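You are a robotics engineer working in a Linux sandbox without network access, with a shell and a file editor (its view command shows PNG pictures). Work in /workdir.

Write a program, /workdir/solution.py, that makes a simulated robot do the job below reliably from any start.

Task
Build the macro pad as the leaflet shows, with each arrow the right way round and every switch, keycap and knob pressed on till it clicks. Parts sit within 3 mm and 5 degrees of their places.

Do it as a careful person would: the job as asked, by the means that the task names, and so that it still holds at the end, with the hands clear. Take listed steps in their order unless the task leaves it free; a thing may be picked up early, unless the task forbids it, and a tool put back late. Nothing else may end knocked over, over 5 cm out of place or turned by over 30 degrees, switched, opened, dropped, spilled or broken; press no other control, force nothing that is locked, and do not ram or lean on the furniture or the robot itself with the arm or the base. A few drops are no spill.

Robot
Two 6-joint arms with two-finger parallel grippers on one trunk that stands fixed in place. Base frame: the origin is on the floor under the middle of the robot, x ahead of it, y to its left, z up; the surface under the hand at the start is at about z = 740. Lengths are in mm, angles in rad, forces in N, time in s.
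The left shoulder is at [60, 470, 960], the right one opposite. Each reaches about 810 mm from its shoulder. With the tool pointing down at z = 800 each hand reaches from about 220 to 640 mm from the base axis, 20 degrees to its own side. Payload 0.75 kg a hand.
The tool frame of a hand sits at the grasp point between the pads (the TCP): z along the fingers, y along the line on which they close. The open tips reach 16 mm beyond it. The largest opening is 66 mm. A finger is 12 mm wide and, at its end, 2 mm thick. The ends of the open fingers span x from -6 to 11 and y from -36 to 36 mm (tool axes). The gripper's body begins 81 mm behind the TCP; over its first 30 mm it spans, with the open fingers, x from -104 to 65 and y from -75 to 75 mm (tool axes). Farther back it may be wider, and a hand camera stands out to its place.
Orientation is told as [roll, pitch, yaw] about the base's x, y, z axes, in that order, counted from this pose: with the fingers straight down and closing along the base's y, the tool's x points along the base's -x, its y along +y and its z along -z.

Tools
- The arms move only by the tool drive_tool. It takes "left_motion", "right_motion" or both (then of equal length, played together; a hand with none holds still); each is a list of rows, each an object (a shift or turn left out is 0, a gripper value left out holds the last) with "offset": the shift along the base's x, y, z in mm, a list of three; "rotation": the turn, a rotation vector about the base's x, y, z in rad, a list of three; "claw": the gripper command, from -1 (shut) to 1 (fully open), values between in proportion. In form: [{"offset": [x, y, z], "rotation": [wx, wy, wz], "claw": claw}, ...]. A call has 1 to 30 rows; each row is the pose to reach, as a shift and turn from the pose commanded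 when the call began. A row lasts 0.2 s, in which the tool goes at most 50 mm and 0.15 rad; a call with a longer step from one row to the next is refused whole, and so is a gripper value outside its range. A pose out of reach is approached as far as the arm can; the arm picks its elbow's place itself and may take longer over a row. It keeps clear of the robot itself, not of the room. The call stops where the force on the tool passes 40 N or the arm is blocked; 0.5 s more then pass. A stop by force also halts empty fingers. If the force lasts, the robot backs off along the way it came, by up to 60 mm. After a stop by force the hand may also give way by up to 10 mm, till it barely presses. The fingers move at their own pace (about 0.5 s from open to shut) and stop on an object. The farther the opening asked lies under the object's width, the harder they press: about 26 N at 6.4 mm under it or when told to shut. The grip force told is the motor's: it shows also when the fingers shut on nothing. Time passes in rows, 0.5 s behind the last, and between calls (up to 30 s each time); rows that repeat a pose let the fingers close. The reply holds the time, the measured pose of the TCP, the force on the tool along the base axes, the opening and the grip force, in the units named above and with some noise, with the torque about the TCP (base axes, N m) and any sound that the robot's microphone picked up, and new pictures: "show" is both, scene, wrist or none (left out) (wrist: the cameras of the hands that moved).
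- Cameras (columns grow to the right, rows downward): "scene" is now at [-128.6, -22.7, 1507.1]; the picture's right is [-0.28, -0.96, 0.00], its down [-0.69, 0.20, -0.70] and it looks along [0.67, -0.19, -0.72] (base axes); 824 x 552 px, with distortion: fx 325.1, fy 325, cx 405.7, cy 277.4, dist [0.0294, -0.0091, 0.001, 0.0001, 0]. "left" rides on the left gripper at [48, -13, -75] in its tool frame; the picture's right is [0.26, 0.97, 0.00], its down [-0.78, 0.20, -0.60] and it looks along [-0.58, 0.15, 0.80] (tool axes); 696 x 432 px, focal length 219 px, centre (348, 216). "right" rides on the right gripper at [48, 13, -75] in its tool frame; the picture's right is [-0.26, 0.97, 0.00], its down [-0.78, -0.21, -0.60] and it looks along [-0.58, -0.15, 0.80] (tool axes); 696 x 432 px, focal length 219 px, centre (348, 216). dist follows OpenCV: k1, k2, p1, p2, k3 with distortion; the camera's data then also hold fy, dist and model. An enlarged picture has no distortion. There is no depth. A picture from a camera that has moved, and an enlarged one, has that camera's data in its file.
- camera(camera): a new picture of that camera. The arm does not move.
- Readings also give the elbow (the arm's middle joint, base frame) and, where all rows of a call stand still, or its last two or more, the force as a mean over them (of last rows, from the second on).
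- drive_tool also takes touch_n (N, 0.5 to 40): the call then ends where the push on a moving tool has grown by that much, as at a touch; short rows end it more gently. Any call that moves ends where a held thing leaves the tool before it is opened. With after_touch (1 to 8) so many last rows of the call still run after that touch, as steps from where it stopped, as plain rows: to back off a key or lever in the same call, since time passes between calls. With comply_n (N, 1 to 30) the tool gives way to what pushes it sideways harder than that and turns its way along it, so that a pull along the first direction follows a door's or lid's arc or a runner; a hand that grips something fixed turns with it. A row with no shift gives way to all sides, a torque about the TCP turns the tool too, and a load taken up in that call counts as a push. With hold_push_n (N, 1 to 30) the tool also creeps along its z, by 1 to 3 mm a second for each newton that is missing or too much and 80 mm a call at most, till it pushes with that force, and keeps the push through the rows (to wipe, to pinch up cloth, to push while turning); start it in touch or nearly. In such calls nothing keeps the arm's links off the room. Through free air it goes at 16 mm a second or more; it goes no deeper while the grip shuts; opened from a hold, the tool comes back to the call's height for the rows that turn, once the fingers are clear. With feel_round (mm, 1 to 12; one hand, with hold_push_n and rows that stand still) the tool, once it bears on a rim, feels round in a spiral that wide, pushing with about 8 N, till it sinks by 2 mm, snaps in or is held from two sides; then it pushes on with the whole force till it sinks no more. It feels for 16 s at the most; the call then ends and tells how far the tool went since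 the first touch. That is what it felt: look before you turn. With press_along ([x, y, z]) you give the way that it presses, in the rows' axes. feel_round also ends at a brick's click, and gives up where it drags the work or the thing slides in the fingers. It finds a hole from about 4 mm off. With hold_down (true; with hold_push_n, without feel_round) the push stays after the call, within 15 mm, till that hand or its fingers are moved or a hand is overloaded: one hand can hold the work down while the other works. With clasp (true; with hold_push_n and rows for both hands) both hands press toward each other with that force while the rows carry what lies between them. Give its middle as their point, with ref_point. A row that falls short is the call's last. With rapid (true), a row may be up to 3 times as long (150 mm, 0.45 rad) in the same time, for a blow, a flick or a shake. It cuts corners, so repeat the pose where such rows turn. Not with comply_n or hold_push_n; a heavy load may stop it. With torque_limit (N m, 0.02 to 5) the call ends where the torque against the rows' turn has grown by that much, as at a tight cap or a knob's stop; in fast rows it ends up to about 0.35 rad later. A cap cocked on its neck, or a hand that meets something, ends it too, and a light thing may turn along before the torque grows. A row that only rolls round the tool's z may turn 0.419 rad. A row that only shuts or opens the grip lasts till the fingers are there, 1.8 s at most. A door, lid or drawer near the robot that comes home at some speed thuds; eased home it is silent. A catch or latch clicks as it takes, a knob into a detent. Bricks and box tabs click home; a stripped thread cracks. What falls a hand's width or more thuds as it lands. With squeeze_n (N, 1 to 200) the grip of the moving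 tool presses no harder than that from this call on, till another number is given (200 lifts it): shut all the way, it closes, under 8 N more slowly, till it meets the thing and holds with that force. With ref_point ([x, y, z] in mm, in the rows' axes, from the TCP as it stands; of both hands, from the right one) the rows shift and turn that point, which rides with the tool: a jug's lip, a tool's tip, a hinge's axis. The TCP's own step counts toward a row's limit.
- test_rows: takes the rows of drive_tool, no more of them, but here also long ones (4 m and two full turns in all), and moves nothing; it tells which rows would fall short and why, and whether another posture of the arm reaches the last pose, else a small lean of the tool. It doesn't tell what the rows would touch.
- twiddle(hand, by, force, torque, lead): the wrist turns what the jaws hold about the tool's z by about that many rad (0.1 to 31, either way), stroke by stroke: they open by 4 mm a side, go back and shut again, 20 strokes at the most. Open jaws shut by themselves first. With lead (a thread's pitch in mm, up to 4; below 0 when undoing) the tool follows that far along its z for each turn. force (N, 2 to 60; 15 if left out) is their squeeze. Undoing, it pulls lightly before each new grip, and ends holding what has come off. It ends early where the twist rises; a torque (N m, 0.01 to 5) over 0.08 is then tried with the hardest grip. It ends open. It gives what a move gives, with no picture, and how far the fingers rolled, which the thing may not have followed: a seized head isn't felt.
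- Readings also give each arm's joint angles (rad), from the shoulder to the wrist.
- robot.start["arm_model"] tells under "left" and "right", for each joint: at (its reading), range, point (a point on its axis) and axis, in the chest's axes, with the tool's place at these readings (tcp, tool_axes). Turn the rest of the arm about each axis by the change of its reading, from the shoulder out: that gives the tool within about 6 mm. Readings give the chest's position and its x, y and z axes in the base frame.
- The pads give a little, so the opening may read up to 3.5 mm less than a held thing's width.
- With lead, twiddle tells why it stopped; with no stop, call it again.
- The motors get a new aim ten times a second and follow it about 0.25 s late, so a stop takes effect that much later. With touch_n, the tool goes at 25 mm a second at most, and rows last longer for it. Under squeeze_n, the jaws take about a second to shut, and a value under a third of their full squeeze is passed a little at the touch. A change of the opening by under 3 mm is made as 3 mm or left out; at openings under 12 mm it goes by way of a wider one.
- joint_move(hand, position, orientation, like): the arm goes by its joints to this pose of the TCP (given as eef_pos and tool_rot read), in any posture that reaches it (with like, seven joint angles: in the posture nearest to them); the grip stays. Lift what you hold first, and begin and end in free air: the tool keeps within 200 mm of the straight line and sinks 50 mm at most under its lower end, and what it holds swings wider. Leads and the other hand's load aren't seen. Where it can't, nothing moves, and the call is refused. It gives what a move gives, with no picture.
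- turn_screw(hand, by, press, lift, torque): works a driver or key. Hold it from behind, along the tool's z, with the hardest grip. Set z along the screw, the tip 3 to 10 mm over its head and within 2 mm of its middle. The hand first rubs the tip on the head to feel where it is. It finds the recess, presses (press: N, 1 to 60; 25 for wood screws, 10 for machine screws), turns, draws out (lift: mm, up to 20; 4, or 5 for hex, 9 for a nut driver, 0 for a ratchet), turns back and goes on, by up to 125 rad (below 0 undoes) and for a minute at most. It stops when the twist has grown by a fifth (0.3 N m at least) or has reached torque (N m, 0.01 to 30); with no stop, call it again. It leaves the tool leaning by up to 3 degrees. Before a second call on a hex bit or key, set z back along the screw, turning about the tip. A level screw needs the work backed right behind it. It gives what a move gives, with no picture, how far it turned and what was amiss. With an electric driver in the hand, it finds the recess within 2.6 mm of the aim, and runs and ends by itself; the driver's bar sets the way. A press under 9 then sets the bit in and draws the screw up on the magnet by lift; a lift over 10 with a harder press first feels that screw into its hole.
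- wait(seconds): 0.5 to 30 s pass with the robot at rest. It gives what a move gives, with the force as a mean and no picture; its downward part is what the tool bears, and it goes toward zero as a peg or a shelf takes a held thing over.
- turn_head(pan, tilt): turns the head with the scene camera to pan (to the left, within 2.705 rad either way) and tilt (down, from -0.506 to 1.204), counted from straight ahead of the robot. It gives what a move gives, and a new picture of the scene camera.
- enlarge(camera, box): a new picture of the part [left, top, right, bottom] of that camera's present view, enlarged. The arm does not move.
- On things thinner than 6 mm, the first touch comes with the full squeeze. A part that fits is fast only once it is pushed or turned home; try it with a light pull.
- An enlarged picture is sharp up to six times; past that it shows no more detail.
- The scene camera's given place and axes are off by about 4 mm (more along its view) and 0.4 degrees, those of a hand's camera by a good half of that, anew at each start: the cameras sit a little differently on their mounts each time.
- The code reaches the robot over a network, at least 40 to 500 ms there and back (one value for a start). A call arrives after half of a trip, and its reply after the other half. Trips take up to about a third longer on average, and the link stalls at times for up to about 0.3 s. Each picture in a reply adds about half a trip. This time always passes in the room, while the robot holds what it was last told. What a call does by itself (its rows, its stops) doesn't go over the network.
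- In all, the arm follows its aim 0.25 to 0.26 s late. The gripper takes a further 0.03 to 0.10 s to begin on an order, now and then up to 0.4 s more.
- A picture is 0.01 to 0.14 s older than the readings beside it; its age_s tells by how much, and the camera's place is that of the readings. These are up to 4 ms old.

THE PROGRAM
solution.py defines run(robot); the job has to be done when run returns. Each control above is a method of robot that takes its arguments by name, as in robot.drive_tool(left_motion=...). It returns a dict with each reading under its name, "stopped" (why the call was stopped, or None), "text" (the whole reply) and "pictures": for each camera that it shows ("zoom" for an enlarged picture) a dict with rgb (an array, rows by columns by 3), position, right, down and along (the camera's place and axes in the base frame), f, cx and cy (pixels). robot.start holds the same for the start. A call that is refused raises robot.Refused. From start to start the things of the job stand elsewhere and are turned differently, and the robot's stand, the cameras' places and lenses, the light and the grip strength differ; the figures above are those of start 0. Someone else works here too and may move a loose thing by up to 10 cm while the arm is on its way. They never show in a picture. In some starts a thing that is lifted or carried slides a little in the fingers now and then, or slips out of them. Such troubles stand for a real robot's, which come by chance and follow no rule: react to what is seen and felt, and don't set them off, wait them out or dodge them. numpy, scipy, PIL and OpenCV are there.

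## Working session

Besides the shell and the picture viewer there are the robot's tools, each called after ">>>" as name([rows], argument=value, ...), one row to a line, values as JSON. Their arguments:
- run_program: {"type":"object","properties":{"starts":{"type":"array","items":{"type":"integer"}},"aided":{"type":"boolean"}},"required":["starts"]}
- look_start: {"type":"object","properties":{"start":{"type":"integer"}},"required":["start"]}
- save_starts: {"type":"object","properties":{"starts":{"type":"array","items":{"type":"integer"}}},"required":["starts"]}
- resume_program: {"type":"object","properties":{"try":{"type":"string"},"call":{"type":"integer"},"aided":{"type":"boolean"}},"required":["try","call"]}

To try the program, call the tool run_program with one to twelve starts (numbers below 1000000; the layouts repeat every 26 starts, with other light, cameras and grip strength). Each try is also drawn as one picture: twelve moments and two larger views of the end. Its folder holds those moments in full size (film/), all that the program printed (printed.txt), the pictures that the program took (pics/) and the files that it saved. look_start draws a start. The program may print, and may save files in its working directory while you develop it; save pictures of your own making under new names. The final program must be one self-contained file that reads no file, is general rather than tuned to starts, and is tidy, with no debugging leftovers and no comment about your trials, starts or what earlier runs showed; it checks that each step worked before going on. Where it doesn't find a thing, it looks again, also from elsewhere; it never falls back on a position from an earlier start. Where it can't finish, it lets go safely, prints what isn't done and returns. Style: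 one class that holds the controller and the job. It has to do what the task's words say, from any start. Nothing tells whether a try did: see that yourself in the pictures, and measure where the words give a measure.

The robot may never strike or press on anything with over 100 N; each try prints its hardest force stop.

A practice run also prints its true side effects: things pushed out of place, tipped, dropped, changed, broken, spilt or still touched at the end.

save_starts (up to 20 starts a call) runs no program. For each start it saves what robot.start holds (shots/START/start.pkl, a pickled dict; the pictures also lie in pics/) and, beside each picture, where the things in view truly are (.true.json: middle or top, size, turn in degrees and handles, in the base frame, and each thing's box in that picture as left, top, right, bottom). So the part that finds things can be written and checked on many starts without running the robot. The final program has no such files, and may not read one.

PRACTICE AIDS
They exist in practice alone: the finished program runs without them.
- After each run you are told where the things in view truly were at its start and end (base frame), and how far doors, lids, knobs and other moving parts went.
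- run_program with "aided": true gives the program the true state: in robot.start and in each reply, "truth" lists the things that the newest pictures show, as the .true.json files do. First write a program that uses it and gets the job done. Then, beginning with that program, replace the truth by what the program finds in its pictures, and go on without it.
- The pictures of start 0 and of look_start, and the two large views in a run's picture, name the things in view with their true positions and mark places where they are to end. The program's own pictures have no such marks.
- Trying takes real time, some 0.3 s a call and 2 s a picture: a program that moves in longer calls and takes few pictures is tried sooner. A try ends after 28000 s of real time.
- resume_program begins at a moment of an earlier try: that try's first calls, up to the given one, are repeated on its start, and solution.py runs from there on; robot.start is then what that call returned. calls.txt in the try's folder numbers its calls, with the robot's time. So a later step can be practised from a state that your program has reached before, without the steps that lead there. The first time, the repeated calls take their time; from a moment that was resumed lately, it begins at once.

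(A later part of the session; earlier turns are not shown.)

>>> run_program(starts=[0,1], aided=true)

```text
start 0: the program ran to its end; ended at 4 s after 8 calls; force stops 0; side effects: none; picture: runs/004_start0/film.png
truly, at the start (base frame, mm): macro pad case middle [520.0, -60.0, 750.0], turned -145.0 degrees; keypad circuit board middle [389.0, -315.0, 749.0], turned 157.0 degrees; switch plate middle [338.0, -146.0, 756.0], turned -78.0 degrees; key switch middle [338.0, 86.0, 748.0], turned -123.0 degrees; red keycap middle [602.0, -211.0, 746.0], turned -87.0 degrees; key switch middle [377.0, 59.0, 748.0], turned -100.0 degrees; orange keycap middle [559.0, -158.0, 746.0], turned 74.0 degrees; key switch middle [462.0, 75.0, 748.0], turned -88.0 degrees; yellow keycap middle [500.0, -217.0, 746.0], turned 22.0 degrees; key switch middle [405.0, -47.0, 748.0], turned -119.0 degrees; green keycap middle [425.0, -188.0, 746.0], turned -156.0 degrees; key switch middle [509.0, 85.0, 748.0], turned -72.0 degrees; blue keycap middle [451.0, -297.0, 746.0], turned 90.0 degrees; key switch middle [424.0, 68.0, 748.0], turned -70.0 degrees; purple keycap middle [382.0, -262.0, 746.0], turned 100.0 degrees; gold knob middle [563.0, 117.0, 748.0], turned 20.0 degrees
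truly, at the end (base frame, mm): macro pad case middle [520.0, -60.0, 750.0], turned -145.0 degrees; keypad circuit board middle [389.0, -315.0, 749.0], turned 157.0 degrees; switch plate middle [338.0, -146.0, 756.0], turned -78.0 degrees; key switch middle [338.0, 86.0, 748.0], turned -123.0 degrees; red keycap middle [602.0, -211.0, 746.0], turned -87.0 degrees; key switch middle [377.0, 59.0, 748.0], turned -100.0 degrees; orange keycap middle [559.0, -158.0, 746.0], turned 74.0 degrees; key switch middle [462.0, 75.0, 748.0], turned -88.0 degrees; yellow keycap middle [500.0, -217.0, 746.0], turned 22.0 degrees; key switch middle [405.0, -47.0, 748.0], turned -119.0 degrees; green keycap middle [425.0, -188.0, 746.0], turned -156.0 degrees; key switch middle [509.0, 85.0, 748.0], turned -72.0 degrees; blue keycap middle [451.0, -297.0, 746.0], turned 90.0 degrees; key switch middle [424.0, 68.0, 748.0], turned -70.0 degrees; purple keycap middle [382.0, -262.0, 746.0], turned 100.0 degrees; gold knob middle [563.0, 117.0, 748.0], turned 20.0 degrees
-0.01, -0.07, -0.02]
right_opening: 66.0
right_finger_force: 0.0
right_joint angles: [-0.049, -0.414, 0.0, 1.962, 0.003, 1.604, -0.052]
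right_elbow: [-5.9, -467.2, 1259.0]
left joints allow a turn about the tool's z of: [3.316, -2.618]
right joints allow a turn about the tool's z of: [2.967, -2.967]
chest position: [-0.1, 0.0, 959.9]
chest axes: [[1.0, 0.0, 0.0], [0.0, 1.0, 0.0], [0.0, 0.0, 1.0]]
head pan, tilt: [-0.281, 0.798]
{'position': array([-128.,    0., 1503.]), 'right': array([-1.e-04, -1.e+00,  0.e+00]), 'down': array([-7.514e-01,  1.000e-04, -6.598e-01]), 'along': array([ 6.598e-01, -1.000e-04, -7.514e-01]), 'f': 325.1, 'cx': 405.7, 'cy': 277.4, 'fy': 325.0, 'dist': array([ 0.0294, -0.0091,  0.001 ,  0.0001,  0.    ]), 'model': 'radial', 'age_s': 0.027}
4.83 times; it has an f, cx and cy of its own {'position': array([-128.,    0., 1503.]), 'right': array([ 0., -1.,  0.]), 'down': array([-0.7514,  0.    , -0.6598]), 'along': array([ 0.6598,  0.    , -0.7514]), 'f': 1571.6, 'cx': 386.3, 'cy': 594.8, 'age_s': 0.037, 'rgb': (549, 824, 3)}
4.11 times; it has an f, cx and cy of its own {'position': array([-128.,    0., 1503.]), 'right': array([ 0., -1.,  0.]), 'down': array([-0.7514,  0.    , -0.6598]), 'along': array([ 0.6598,  0.    , -0.7514]), 'f': 1334.9, 'cx': 414.9, 'cy': 190.3, 'age_s': 0.047, 'rgb': (549, 824, 3)}
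6.87 times; it has an f, cx and cy of its own {'position': array([-128.,    0., 1503.]), 'right': array([ 0., -1.,  0.]), 'down': array([-0.7514,  0.    , -0.6598]), 'along': array([ 0.6598,  0.    , -0.7514]), 'f': 2233.3, 'cx': 74.6, 'cy': 208.6, 'age_s': 0.034, 'rgb': (549, 824, 3)}
6.79 times; it has an f, cx and cy of its own {'position': array([-128.,    0., 1503.]), 'right': array([ 0., -1.,  0.]), 'down': array([-0.7514,  0.    , -0.6598]), 'along': array([ 0.6598,  0.    , -0.7514]), 'f': 2209.0, 'cx': -63.6, 'cy': 23.3, 'age_s': 0.044, 'rgb': (549, 824, 3)}
6.79 times; it has an f, cx and cy of its own {'position': array([-128.,    0., 1503.]), 'right': array([ 0., -1.,  0.]), 'down': array([-0.7514,  0.    , -0.6598]), 'along': array([ 0.6598,  0.    , -0.7514]), 'f': 2209.0, 'cx': 653.7, 'cy': 23.3, 'age_s': 0.03, 'rgb': (549, 824, 3)}
13.74 times; it has an f, cx and cy of its own {'position': array([-128.,    0., 1503.]), 'right': array([ 0., -1.,  0.]), 'down': array([-0.7514,  0.    , -0.6598]), 'along': array([ 0.6598,  0.    , -0.7514]), 'f': 4466.5, 'cx': 147.1, 'cy': 142.7, 'age_s': 0.017, 'rgb': (549, 824, 3)}

start 1: the program ran to its end; ended at 6 s after 8 calls; force stops 0; side effects: none; picture: runs/004_start1/film.png
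truly, at the start (base frame, mm): macro pad case middle [466.0, 1.0, 750.0], turned -103.0 degrees; keypad circuit board middle [450.0, 195.0, 764.0], turned 175.0 degrees; switch plate middle [310.0, -56.0, 756.0], turned -80.0 degrees; red keycap middle [595.0, -95.0, 746.0], turned -78.0 degrees; key switch middle [398.0, 169.0, 748.0], turned -102.0 degrees; orange keycap middle [439.0, -133.0, 746.0], turned 65.0 degrees; yellow keycap middle [534.0, -134.0, 746.0], turned -127.0 degrees; key switch middle [447.0, 159.0, 748.0], turned -102.0 degrees; green keycap middle [482.0, -155.0, 746.0], turned 82.0 degrees; blue keycap middle [430.0, -197.0, 746.0], turned -130.0 degrees; key switch middle [496.0, 148.0, 748.0], turned -102.0 degrees; purple keycap middle [468.0, -238.0, 746.0], turned 141.0 degrees; gold knob middle [552.0, 70.0, 748.0], turned 70.0 degrees; silver knob middle [555.0, -88.0, 748.0], turned -60.0 degrees; board rest middle [330.0, 85.0, 747.0], turned -90.0 degrees; scorched fan middle [335.0, 320.0, 750.0], turned -90.0 degrees
truly, at the end (base frame, mm): macro pad case middle [466.0, 1.0, 750.0], turned -103.0 degrees; keypad circuit board middle [450.0, 195.0, 764.0], turned 175.0 degrees; switch plate middle [310.0, -56.0, 756.0], turned -80.0 degrees; red keycap middle [595.0, -95.0, 746.0], turned -78.0 degrees; key switch middle [398.0, 169.0, 748.0], turned -102.0 degrees; orange keycap middle [439.0, -133.0, 746.0], turned 65.0 degrees; yellow keycap middle [534.0, -134.0, 746.0], turned -127.0 degrees; key switch middle [447.0, 159.0, 748.0], turned -102.0 degrees; green keycap middle [482.0, -155.0, 746.0], turned 82.0 degrees; blue keycap middle [430.0, -197.0, 746.0], turned -130.0 degrees; key switch middle [496.0,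 148.0, 748.0], turned -102.0 degrees; purple keycap middle [468.0, -238.0, 746.0], turned 141.0 degrees; gold knob middle [552.0, 70.0, 748.0], turned 70.0 degrees; silver knob middle [555.0, -88.0, 748.0], turned -60.0 degrees; fan shroud middle [343.0, 510.0, 758.0], turned -90.0 degrees; scorched fan middle [335.0, 320.0, 750.0], turned -90.0 degrees
ints allow a turn about the tool's z of: [3.142, -2.793]
right joints allow a turn about the tool's z of: [2.618, -3.316]
chest position: [0.0, -0.0, 960.1]
chest axes: [[1.0, 0.0, 0.0], [0.0, 1.0, 0.0], [0.0, 0.0, 1.0]]
head pan, tilt: [0.099, 0.73]
{'position': array([-1.2810e+02, -1.0000e-01,  1.5029e+03]), 'right': array([-0.0013, -1.    ,  0.    ]), 'down': array([-0.7524,  0.001 , -0.6588]), 'along': array([ 0.6588, -0.0009, -0.7524]), 'f': 319.0, 'cx': 405.7, 'cy': 277.4, 'fy': 318.9, 'dist': array([ 0.0294, -0.0091,  0.001 ,  0.0001,  0.    ]), 'model': 'radial', 'age_s': 0.038}
4.83 times; it has an f, cx and cy of its own {'position': array([-1.2810e+02, -1.0000e-01,  1.5029e+03]), 'right': array([-0.0014, -1.    ,  0.    ]), 'down': array([-0.7524,  0.001 , -0.6587]), 'along': array([ 0.6587, -0.0009, -0.7524]), 'f': 1541.1, 'cx': 386.4, 'cy': 589.8, 'age_s': 0.029, 'rgb': (549, 824, 3)}
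4.11 times; it has an f, cx and cy of its own {'position': array([-1.2810e+02, -1.0000e-01,  1.5029e+03]), 'right': array([-0.0014, -1.    ,  0.    ]), 'down': array([-0.7524,  0.001 , -0.6587]), 'along': array([ 0.6587, -0.0009, -0.7524]), 'f': 1309.9, 'cx': 414.9, 'cy': 194.6, 'age_s': 0.026, 'rgb': (549, 824, 3)}
6.78 times; it has an f, cx and cy of its own {'position': array([-1.2810e+02, -1.0000e-01,  1.5029e+03]), 'right': array([-0.0014, -1.    ,  0.    ]), 'down': array([-0.7524,  0.001 , -0.6587]), 'along': array([ 0.6587, -0.0009, -0.7524]), 'f': 2163.3, 'cx': 92.5, 'cy': 213.0, 'age_s': 0.047, 'rgb': (549, 824, 3)}
6.88 times; it has an f, cx and cy of its own {'position': array([-1.2810e+02, -1.0000e-01,  1.5029e+03]), 'right': array([-0.0014, -1.    ,  0.    ]), 'down': array([-0.7524,  0.001 , -0.6587]), 'along': array([ 0.6587, -0.0009, -0.7524]), 'f': 2195.8, 'cx': -56.2, 'cy': 30.2, 'age_s': 0.028, 'rgb': (549, 824, 3)}
6.79 times; it has an f, cx and cy of its own {'position': array([-1.2810e+02, -1.0000e-01,  1.5029e+03]), 'right': array([-0.0014, -1.    ,  0.    ]), 'down': array([-0.7524,  0.001 , -0.6587]), 'along': array([ 0.6587, -0.0009, -0.7524]), 'f': 2167.6, 'cx': 653.7, 'cy': 29.8, 'age_s': 0.015, 'rgb': (549, 824, 3)}
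13.39 times; it has an f, cx and cy of its own {'position': array([-1.2810e+02, -1.0000e-01,  1.5029e+03]), 'right': array([-0.0014, -1.    ,  0.    ]), 'down': array([-0.7524,  0.001 , -0.6587]), 'along': array([ 0.6587, -0.0009, -0.7524]), 'f': 4271.8, 'cx': 166.7, 'cy': 153.0, 'age_s': 0.039, 'rgb': (549, 824, 3)}
```

```bash
cd /workdir; ls -R runs/004_start0; cat runs/004_start0/calls.txt; cat runs/004_start0/printed.txt | head -30
```

```text
runs/004_start0:
calls.txt
film
film.png
pics
printed.txt
solution.py

runs/004_start0/film:
00_0s.png
01_0s.png
02_0s.png
03_3s.png
04_3s.png
05_3s.png
06_3s.png
07_3s.png
08_3s.png
09_4s.png
10_4s.png
11_4s.png

runs/004_start0/pics:
000_left.json
000_left.png
000_right.json
000_right.png
000_scene.json
000_scene.png
002_scene.json
002_scene.png
003_zoom.json
003_zoom.png
004_zoom.json
004_zoom.png
005_zoom.json
005_zoom.png
006_zoom.json
006_zoom.png
007_zoom.json
007_zoom.png
008_zoom.json
008_zoom.png
1 2.2 s drive_tool
2 3.4 s turn_head
3 3.5 s enlarge
4 3.7 s enlarge
5 3.8 s enlarge
6 3.9 s enlarge
7 4.0 s enlarge
8 4.1 s enlarge
time_s: 2.2
left_eef_pos: [271.2, 375.0, 990.2]
left_tool_rot: [0.004, 0.003, -0.002]
left_contact_force: [1.8, -1.8, -0.3]
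left_moment: [-0.05, -0.04, 0.01]
left_opening: 66.0
left_finger_force: 0.1
left_joint angles: [0.424, -0.389, 0.0, 2.196, -0.002, 1.34, 0.421]
left_elbow: [5.9, 493.9, 1260.1]
right_eef_pos: [291.6, -480.8, 1065.7]
right_tool_rot: [0.003, 0.011, 0.002]
right_contact_force: [2.2, -0.3, 0.9]
right_moment: [-0.01, -0.07, -0.02]
right_opening: 66.0
right_finger_force: 0.0
right_joint angles: [-0.049, -0.414, 0.0, 1.962, 0.003, 1.604, -0.052]
right_elbow: [-5.9, -467.2, 1259.0]
left joints allow a turn about the tool's z of: [3.316, -2.618]
right joints allow a turn about the tool's z of: [2.967, -2.967]
chest position: [-0.1, 0.0, 959.9]
chest axes: [[1.0, 0.0, 0.0], [0.0, 1.0, 0.0], [0.0, 0.0, 1.0]]
head pan, tilt: [-0.281, 0.798]
{'position': array([-128.,    0., 1503.]), 'right': array([-1.e-04, -1.e+00,  0.e+00]), 'down': array([-7.514e-01,  1.000e-04, -6.598e-01]), 'along': array([ 6.598e-01, -1.000e-04, -7.514e-01]), 'f': 325.1, 'cx': 405.7, 'cy': 277.4, 'fy': 325.0, 'dist': array([ 0.0294, -0.0091,  0.001 ,  0.0001,  0.    ]), 'model': 'radial', 'age_s': 0.027}
4.83 times; it has an f, cx and cy of its own {'position': array([-128.,    0., 1503.]), 'right': array([ 0., -1.,  0.]), 'down': array([-0.7514,  0.    , -0.6598]), 'along': array([ 0.6598,  0.    , -0.7514]), 'f': 1571.6, 'cx': 386.3, 'cy': 594.8, 'age_s': 0.037, 'rgb': (549, 824, 3)}
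4.11 times; it has an f, cx and cy of its own {'position': array([-128.,    0., 1503.]), 'right': array([ 0., -1.,  0.]), 'down': array([-0.7514,  0.    , -0.6598]), 'along': array([ 0.6598,  0.    , -0.7514]), 'f': 1334.9, 'cx': 414.9, 'cy': 190.3, 'age_s': 0.047, 'rgb': (549, 824, 3)}
6.87 times; it has an f, cx and cy of its own {'position': array([-128.,    0., 1503.]), 'right': array([ 0., -1.,  0.]), 'down': array([-0.7514,  0.    , -0.6598]), 'along': array([ 0.6598,  0.    , -0.7514]), 'f': 2233.3, 'cx': 74.6, 'cy': 208.6, 'age_s': 0.034, 'rgb': (549, 824, 3)}
6.79 times; it has an f, cx and cy of its own {'position': array([-128.,    0., 1503.]), 'right': array([ 0., -1.,  0.]), 'down': array([-0.7514,  0.    , -0.6598]), 'along': array([ 0.6598,  0.    , -0.7514]), 'f': 2209.0, 'cx': -63.6, 'cy': 23.3, 'age_s': 0.044, 'rgb': (549, 824, 3)}
6.79 times; it has an f, cx and cy of its own {'position': array([-128.,    0., 1503.]), 'right': array([ 0., -1.,  0.]), 'down': array([-0.7514,  0.    , -0.6598]), 'along': array([ 0.6598,  0.    , -0.7514]), 'f': 2209.0, 'cx': 653.7, 'cy': 23.3, 'age_s': 0.03, 'rgb': (549, 824, 3)}
13.74 times; it has an f, cx and cy of its own {'position': array([-128.,    0., 1503.]), 'right': array([ 0., -1.,  0.]), 'down': array([-0.7514,  0.    , -0.6598]), 'along': array([ 0.6598,  0.    , -0.7514]), 'f': 4466.5, 'cx': 147.1, 'cy': 142.7, 'age_s': 0.017, 'rgb': (549, 824, 3)}
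```

View /workdir/runs/004_start0/film.png

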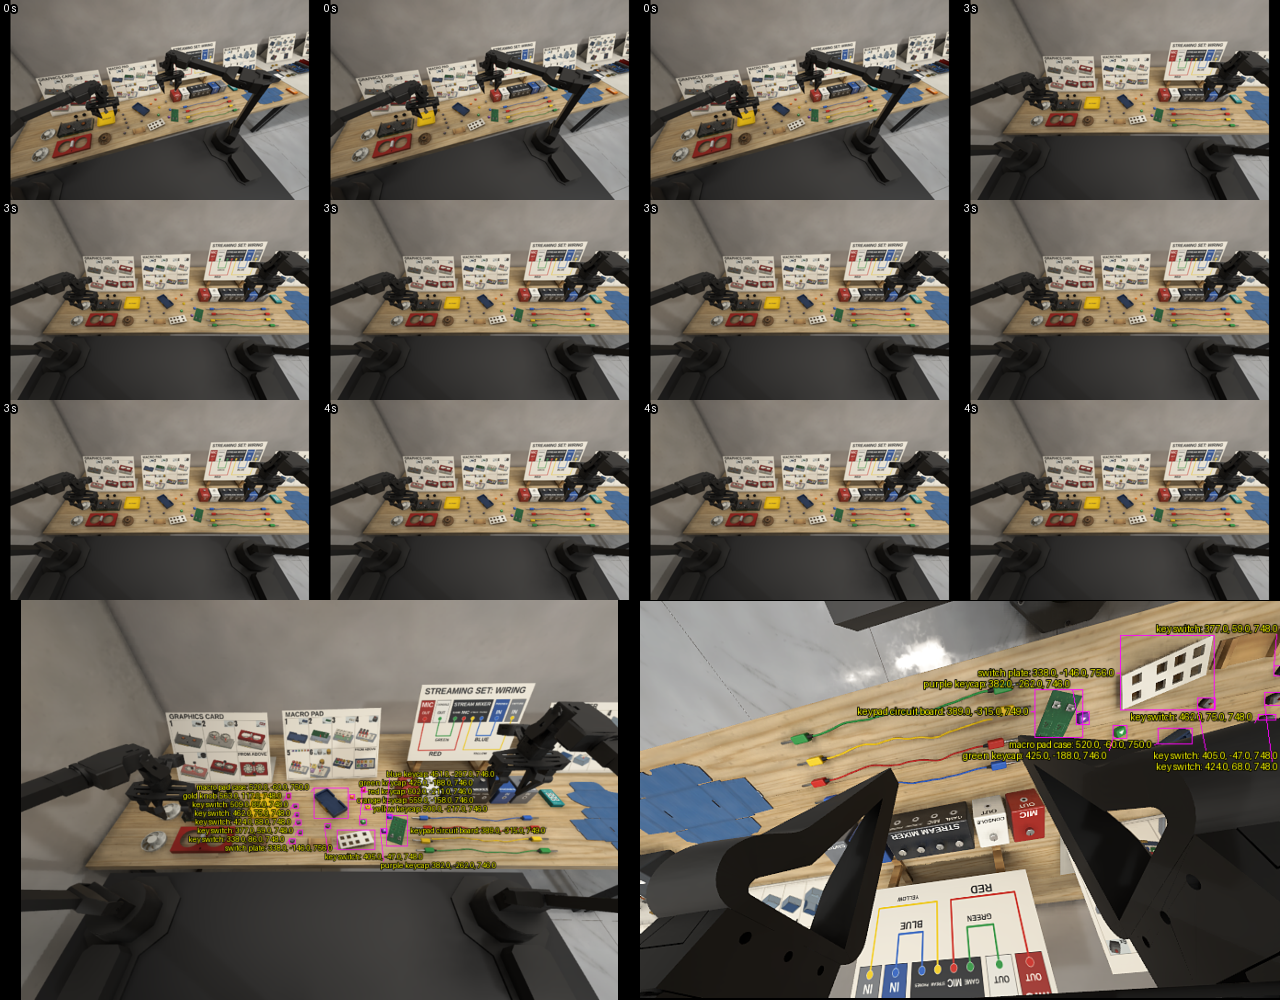

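View /workdir/runs/004_start0/pics/003_zoom.png

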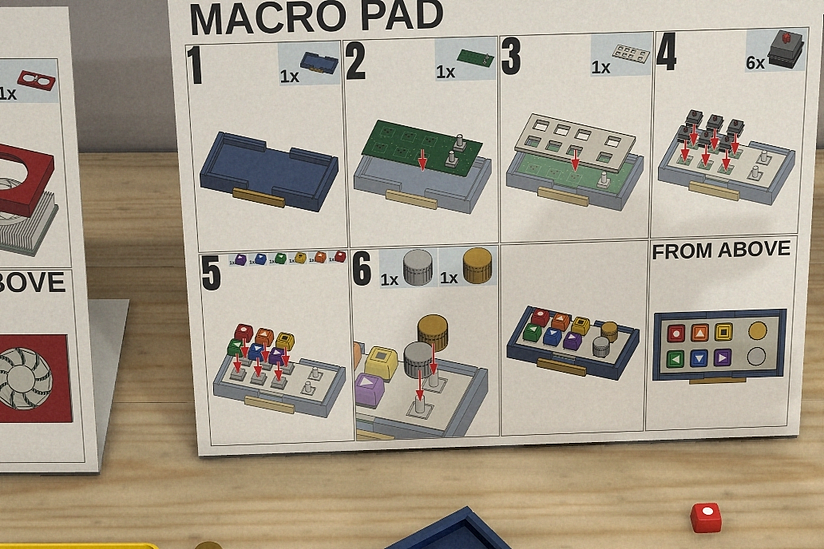

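View /workdir/runs/004_start0/pics/004_zoom.png

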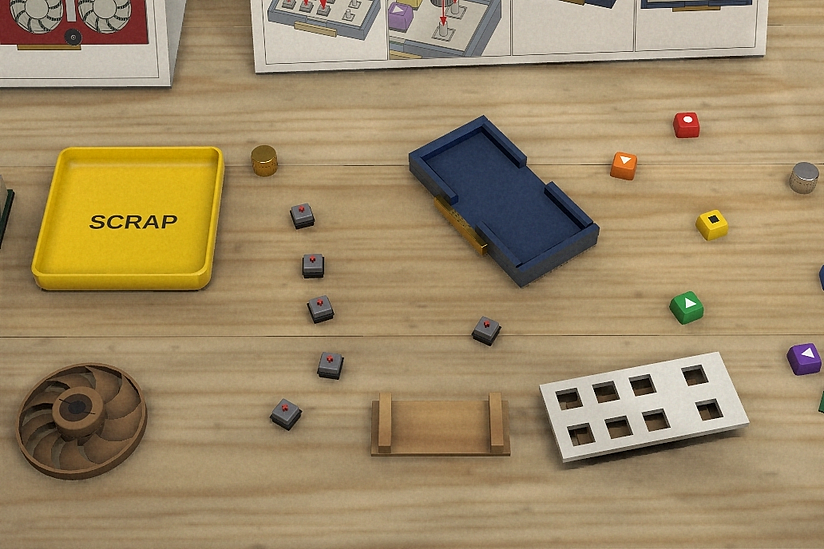

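View /workdir/runs/004_start1/pics/004_zoom.png

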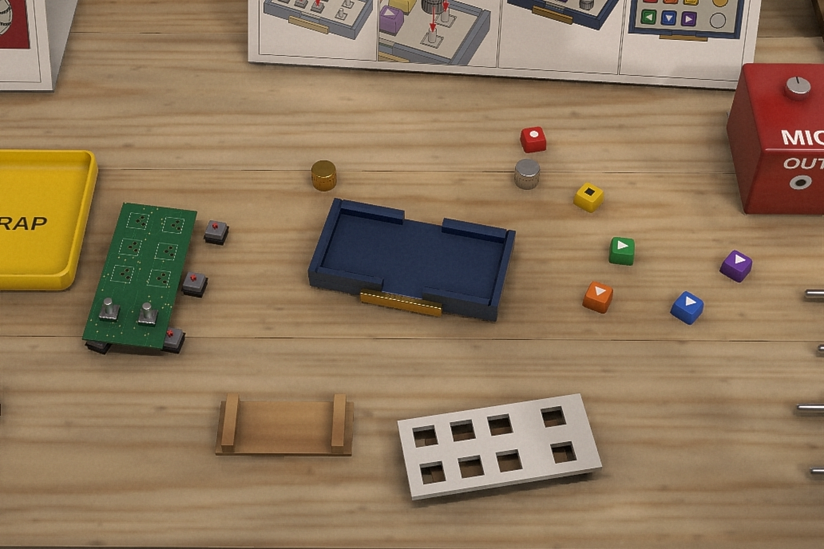

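View /workdir/runs/004_start0/pics/005_zoom.png

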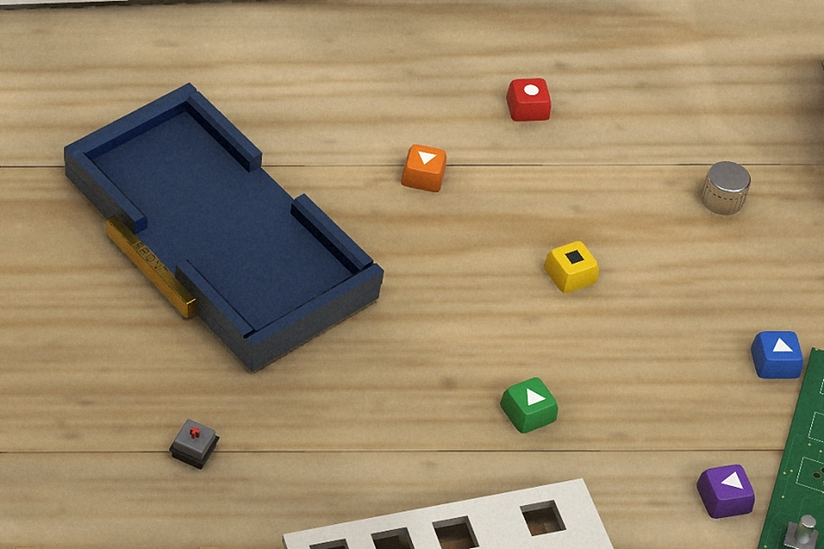

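```bash
cd /workdir; cat > solution.py <<'E'
import numpy as np
def run(robot):
    s=robot.start
    n=8
    L=np.array([270,400,1020])-s['left_eef_pos'];R=np.array([270,-430,1020])-s['right_eef_pos']
    lm=[{"offset":list(L*(i+1)/n)} for i in range(n)]
    rm=[{"offset":list(R*(i+1)/n)} for i in range(n)]
    r=robot.drive_tool(left_motion=lm,right_motion=rm)
    r=robot.turn_head(pan=0.0,tilt=0.85)
    p=r['pictures']['scene']
    def proj(P):
        d=np.array(P)-p['position']
        return p['cx']+p['f']*d@p['right']/(d@p['along']),p['cy']+p['f']*d@p['down']/(d@p['along'])
    for P,w in (([730,20,850],85),([440,0,740],150),([440,170,740],80),([440,-170,740],80)):
        u,v=proj(P)
        z=robot.enlarge(camera='scene',box=[int(u-w),int(v-w*.67),int(u+w),int(v+w*.67)])
    import json
    json.dump(z['truth'],open('truth.json','w'))
E
```

```text
(no output)
```

>>> run_program(starts=[2,3,4,5], aided=true)

```text
start 2: the program ran to its end; ended at 6 s after 6 calls; force stops 0; side effects: none; picture: runs/005_start2/film.png
truly, at the start (base frame, mm): macro pad case middle [535.0, 80.0, 750.0], turned -145.0 degrees; keypad circuit board middle [349.0, 139.0, 760.0], turned 133.0 degrees; switch plate middle [299.0, -68.0, 756.0], turned -94.0 degrees; key switch middle [407.0, 239.0, 748.0], turned -100.0 degrees; red keycap middle [568.0, -48.0, 746.0], turned -71.0 degrees; key switch middle [403.0, 147.0, 748.0], turned -104.0 degrees; orange keycap middle [396.0, 18.0, 746.0], turned -6.0 degrees; key switch middle [471.0, 220.0, 748.0], turned -97.0 degrees; yellow keycap middle [423.0, -195.0, 746.0], turned 60.0 degrees; key switch middle [458.0, 187.0, 748.0], turned -83.0 degrees; green keycap middle [479.0, -155.0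, 746.0], turned 178.0 degrees; key switch middle [572.0, 242.0, 748.0], turned -61.0 degrees; blue keycap middle [571.0, -101.0, 746.0], turned -7.0 degrees; key switch middle [533.0, 229.0, 748.0], turned -100.0 degrees; purple keycap middle [466.0, -53.0, 746.0], turned -58.0 degrees; gold knob middle [586.0, 200.0, 748.0], turned -165.0 degrees
truly, at the end (base frame, mm): macro pad case middle [535.0, 80.0, 750.0], turned -145.0 degrees; keypad circuit board middle [349.0, 139.0, 760.0], turned 133.0 degrees; switch plate middle [299.0, -68.0, 756.0], turned -94.0 degrees; key switch middle [407.0, 239.0, 748.0], turned -100.0 degrees; red keycap middle [568.0, -48.0, 746.0], turned -71.0 degrees; key switch middle [403.0, 147.0, 748.0], turned -104.0 degrees; orange keycap middle [396.0, 18.0, 746.0], turned -6.0 degrees; key switch middle [471.0, 220.0, 748.0], turned -97.0 degrees; yellow keycap middle [423.0, -195.0, 746.0], turned 60.0 degrees; key switch middle [458.0, 187.0, 748.0], turned -83.0 degrees; green keycap middle [479.0, -155.0, 746.0], turned 178.0 degrees; key switch middle [572.0, 242.0, 748.0], turned -61.0 degrees; blue keycap middle [571.0, -101.0, 746.0], turned -7.0 degrees; key switch middle [533.0, 229.0, 748.0], turned -100.0 degrees; purple keycap middle [466.0, -53.0, 746.0], turned -58.0 degrees; gold knob middle [586.0, 200.0, 748.0], turned -165.0 degrees

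start 3: the program ran to its end; ended at 6 s after 6 calls; force stops 0; side effects: none; picture: runs/005_start3/film.png
truly, at the start (base frame, mm): macro pad case middle [451.0, -55.0, 750.0], turned 2.0 degrees; keypad circuit board middle [492.0, 64.0, 765.0], turned 92.0 degrees; switch plate middle [327.0, -243.0, 756.0], turned -101.0 degrees; key switch middle [416.0, 123.0, 748.0], turned -60.0 degrees; red keycap middle [416.0, -219.0, 746.0], turned -33.0 degrees; key switch middle [405.0, 42.0, 748.0], turned -57.0 degrees; orange keycap middle [622.0, -237.0, 746.0], turned 37.0 degrees; key switch middle [470.0, 85.0, 748.0], turned -90.0 degrees; yellow keycap middle [569.0, -237.0, 746.0], turned 39.0 degrees; key switch middle [470.0, 35.0, 748.0], turned -90.0 degrees; green keycap middle [557.0, -138.0, 746.0], turned 64.0 degrees; blue keycap middle [495.0, -317.0, 746.0], turned -57.0 degrees; purple keycap middle [405.0, -261.0, 746.0], turned -74.0 degrees; gold knob middle [558.0, 107.0, 748.0], turned 108.0 degrees; silver knob middle [474.0, -191.0, 748.0], turned -56.0 degrees; board rest middle [330.0, -15.0, 747.0], turned -90.0 degrees
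truly, at the end (base frame, mm): macro pad case middle [451.0, -55.0, 750.0], turned 2.0 degrees; keypad circuit board middle [492.0, 64.0, 765.0], turned 92.0 degrees; switch plate middle [327.0, -243.0, 756.0], turned -101.0 degrees; key switch middle [416.0, 123.0, 748.0], turned -60.0 degrees; red keycap middle [416.0, -219.0, 746.0], turned -33.0 degrees; key switch middle [405.0, 42.0, 748.0], turned -57.0 degrees; orange keycap middle [622.0, -237.0, 746.0], turned 37.0 degrees; key switch middle [470.0, 85.0, 748.0], turned -90.0 degrees; yellow keycap middle [569.0, -237.0, 746.0], turned 39.0 degrees; key switch middle [470.0, 35.0, 748.0], turned -90.0 degrees; green keycap middle [557.0, -138.0, 746.0], turned 64.0 degrees; blue keycap middle [495.0, -317.0, 746.0], turned -57.0 degrees; purple keycap middle [405.0, -261.0, 746.0], turned -74.0 degrees; gold knob middle [558.0, 107.0, 748.0], turned 108.0 degrees; silver knob middle [474.0, -191.0, 748.0], turned -56.0 degrees; green plug middle [297.0, -394.0, 748.0], turned 90.0 degrees

start 4: the program ran to its end; ended at 7 s after 6 calls; force stops 0; side effects: none; picture: runs/005_start4/film.png
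truly, at the start (base frame, mm): macro pad case middle [519.0, 32.0, 750.0], turned -119.0 degrees; keypad circuit board middle [322.0, 157.0, 760.0], turned 77.0 degrees; switch plate middle [302.0, -92.0, 756.0], turned -101.0 degrees; key switch middle [436.0, 215.0, 748.0], turned -108.0 degrees; red keycap middle [499.0, -164.0, 746.0], turned -112.0 degrees; key switch middle [420.0, 13.0, 748.0], turned -86.0 degrees; orange keycap middle [404.0, -45.0, 746.0], turned 170.0 degrees; key switch middle [420.0, 123.0, 748.0], turned -113.0 degrees; yellow keycap middle [406.0, -171.0, 746.0], turned 9.0 degrees; key switch middle [464.0, 151.0, 748.0], turned -70.0 degrees; green keycap middle [497.0, -102.0, 746.0], turned -89.0 degrees; key switch middle [562.0, 199.0, 748.0], turned -68.0 degrees; blue keycap middle [470.0, -240.0, 746.0], turned -110.0 degrees; key switch middle [424.0, 88.0, 748.0], turned -84.0 degrees; purple keycap middle [377.0, -108.0, 746.0], turned 75.0 degrees; gold knob middle [562.0, 152.0, 748.0], turned -19.0 degrees
truly, at the end (base frame, mm): macro pad case middle [519.0, 32.0, 750.0], turned -119.0 degrees; keypad circuit board middle [322.0, 157.0, 760.0], turned 77.0 degrees; switch plate middle [302.0, -92.0, 756.0], turned -101.0 degrees; key switch middle [436.0, 215.0, 748.0], turned -108.0 degrees; red keycap middle [499.0, -164.0, 746.0], turned -112.0 degrees; key switch middle [420.0, 13.0, 748.0], turned -86.0 degrees; orange keycap middle [404.0, -45.0, 746.0], turned 170.0 degrees; key switch middle [420.0, 123.0, 748.0], turned -113.0 degrees; yellow keycap middle [406.0, -171.0, 746.0], turned 9.0 degrees; key switch middle [464.0, 151.0, 748.0], turned -70.0 degrees; green keycap middle [497.0, -102.0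, 746.0], turned -89.0 degrees; key switch middle [562.0, 199.0, 748.0], turned -68.0 degrees; blue keycap middle [470.0, -240.0, 746.0], turned -110.0 degrees; key switch middle [424.0, 88.0, 748.0], turned -84.0 degrees; purple keycap middle [377.0, -108.0, 746.0], turned 75.0 degrees; gold knob middle [562.0, 152.0, 748.0], turned -19.0 degrees

start 5: the program ran to its end; ended at 4 s after 6 calls; force stops 0; side effects: none; picture: runs/005_start5/film.png
truly, at the start (base frame, mm): macro pad case middle [550.0, 64.0, 750.0], turned -84.0 degrees; keypad circuit board middle [336.0, 143.0, 757.0], turned -111.0 degrees; switch plate middle [304.0, -51.0, 756.0], turned -85.0 degrees; key switch middle [420.0, 270.0, 748.0], turned -100.0 degrees; red keycap middle [472.0, 21.0, 746.0], turned 58.0 degrees; key switch middle [442.0, 66.0, 748.0], turned -75.0 degrees; orange keycap middle [574.0, -42.0, 746.0], turned 167.0 degrees; key switch middle [418.0, 233.0, 748.0], turned -86.0 degrees; yellow keycap middle [565.0, -97.0, 746.0], turned -141.0 degrees; key switch middle [553.0, 199.0, 748.0], turned -93.0 degrees; green keycap middle [461.0, -76.0, 746.0], turned 138.0 degrees; key switch middle [469.0, 260.0, 748.0], turned -114.0 degrees; blue keycap middle [460.0, -174.0, 746.0], turned -170.0 degrees; key switch middle [473.0, 172.0, 748.0], turned -60.0 degrees; purple keycap middle [403.0, -80.0, 746.0], turned 129.0 degrees; gold knob middle [590.0, 212.0, 748.0], turned -32.0 degrees
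truly, at the end (base frame, mm): macro pad case middle [550.0, 64.0, 750.0], turned -84.0 degrees; keypad circuit board middle [336.0, 143.0, 757.0], turned -111.0 degrees; switch plate middle [304.0, -51.0, 756.0], turned -85.0 degrees; key switch middle [420.0, 270.0, 748.0], turned -100.0 degrees; red keycap middle [472.0, 21.0, 746.0], turned 58.0 degrees; key switch middle [442.0, 66.0, 748.0], turned -75.0 degrees; orange keycap middle [574.0, -42.0, 746.0], turned 167.0 degrees; key switch middle [418.0, 233.0, 748.0], turned -86.0 degrees; yellow keycap middle [565.0, -97.0, 746.0], turned -141.0 degrees; key switch middle [553.0, 199.0, 748.0], turned -93.0 degrees; green keycap middle [461.0, -76.0, 746.0], turned 138.0 degrees; key switch middle [469.0, 260.0, 748.0], turned -114.0 degrees; blue keycap middle [460.0, -174.0, 746.0], turned -170.0 degrees; key switch middle [473.0, 172.0, 748.0], turned -60.0 degrees; purple keycap middle [403.0, -80.0, 746.0], turned 129.0 degrees; gold knob middle [590.0, 212.0, 748.0], turned -32.0 degrees
```

```bash
cd /workdir; ls runs runs/*start2/
```

```text
runs:
002_start1
004_start0
004_start1
005_start2
005_start3
005_start4
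005_start5

runs/005_start2/:
calls.txt
film
film.png
pics
printed.txt
solution.py
truth.json
```

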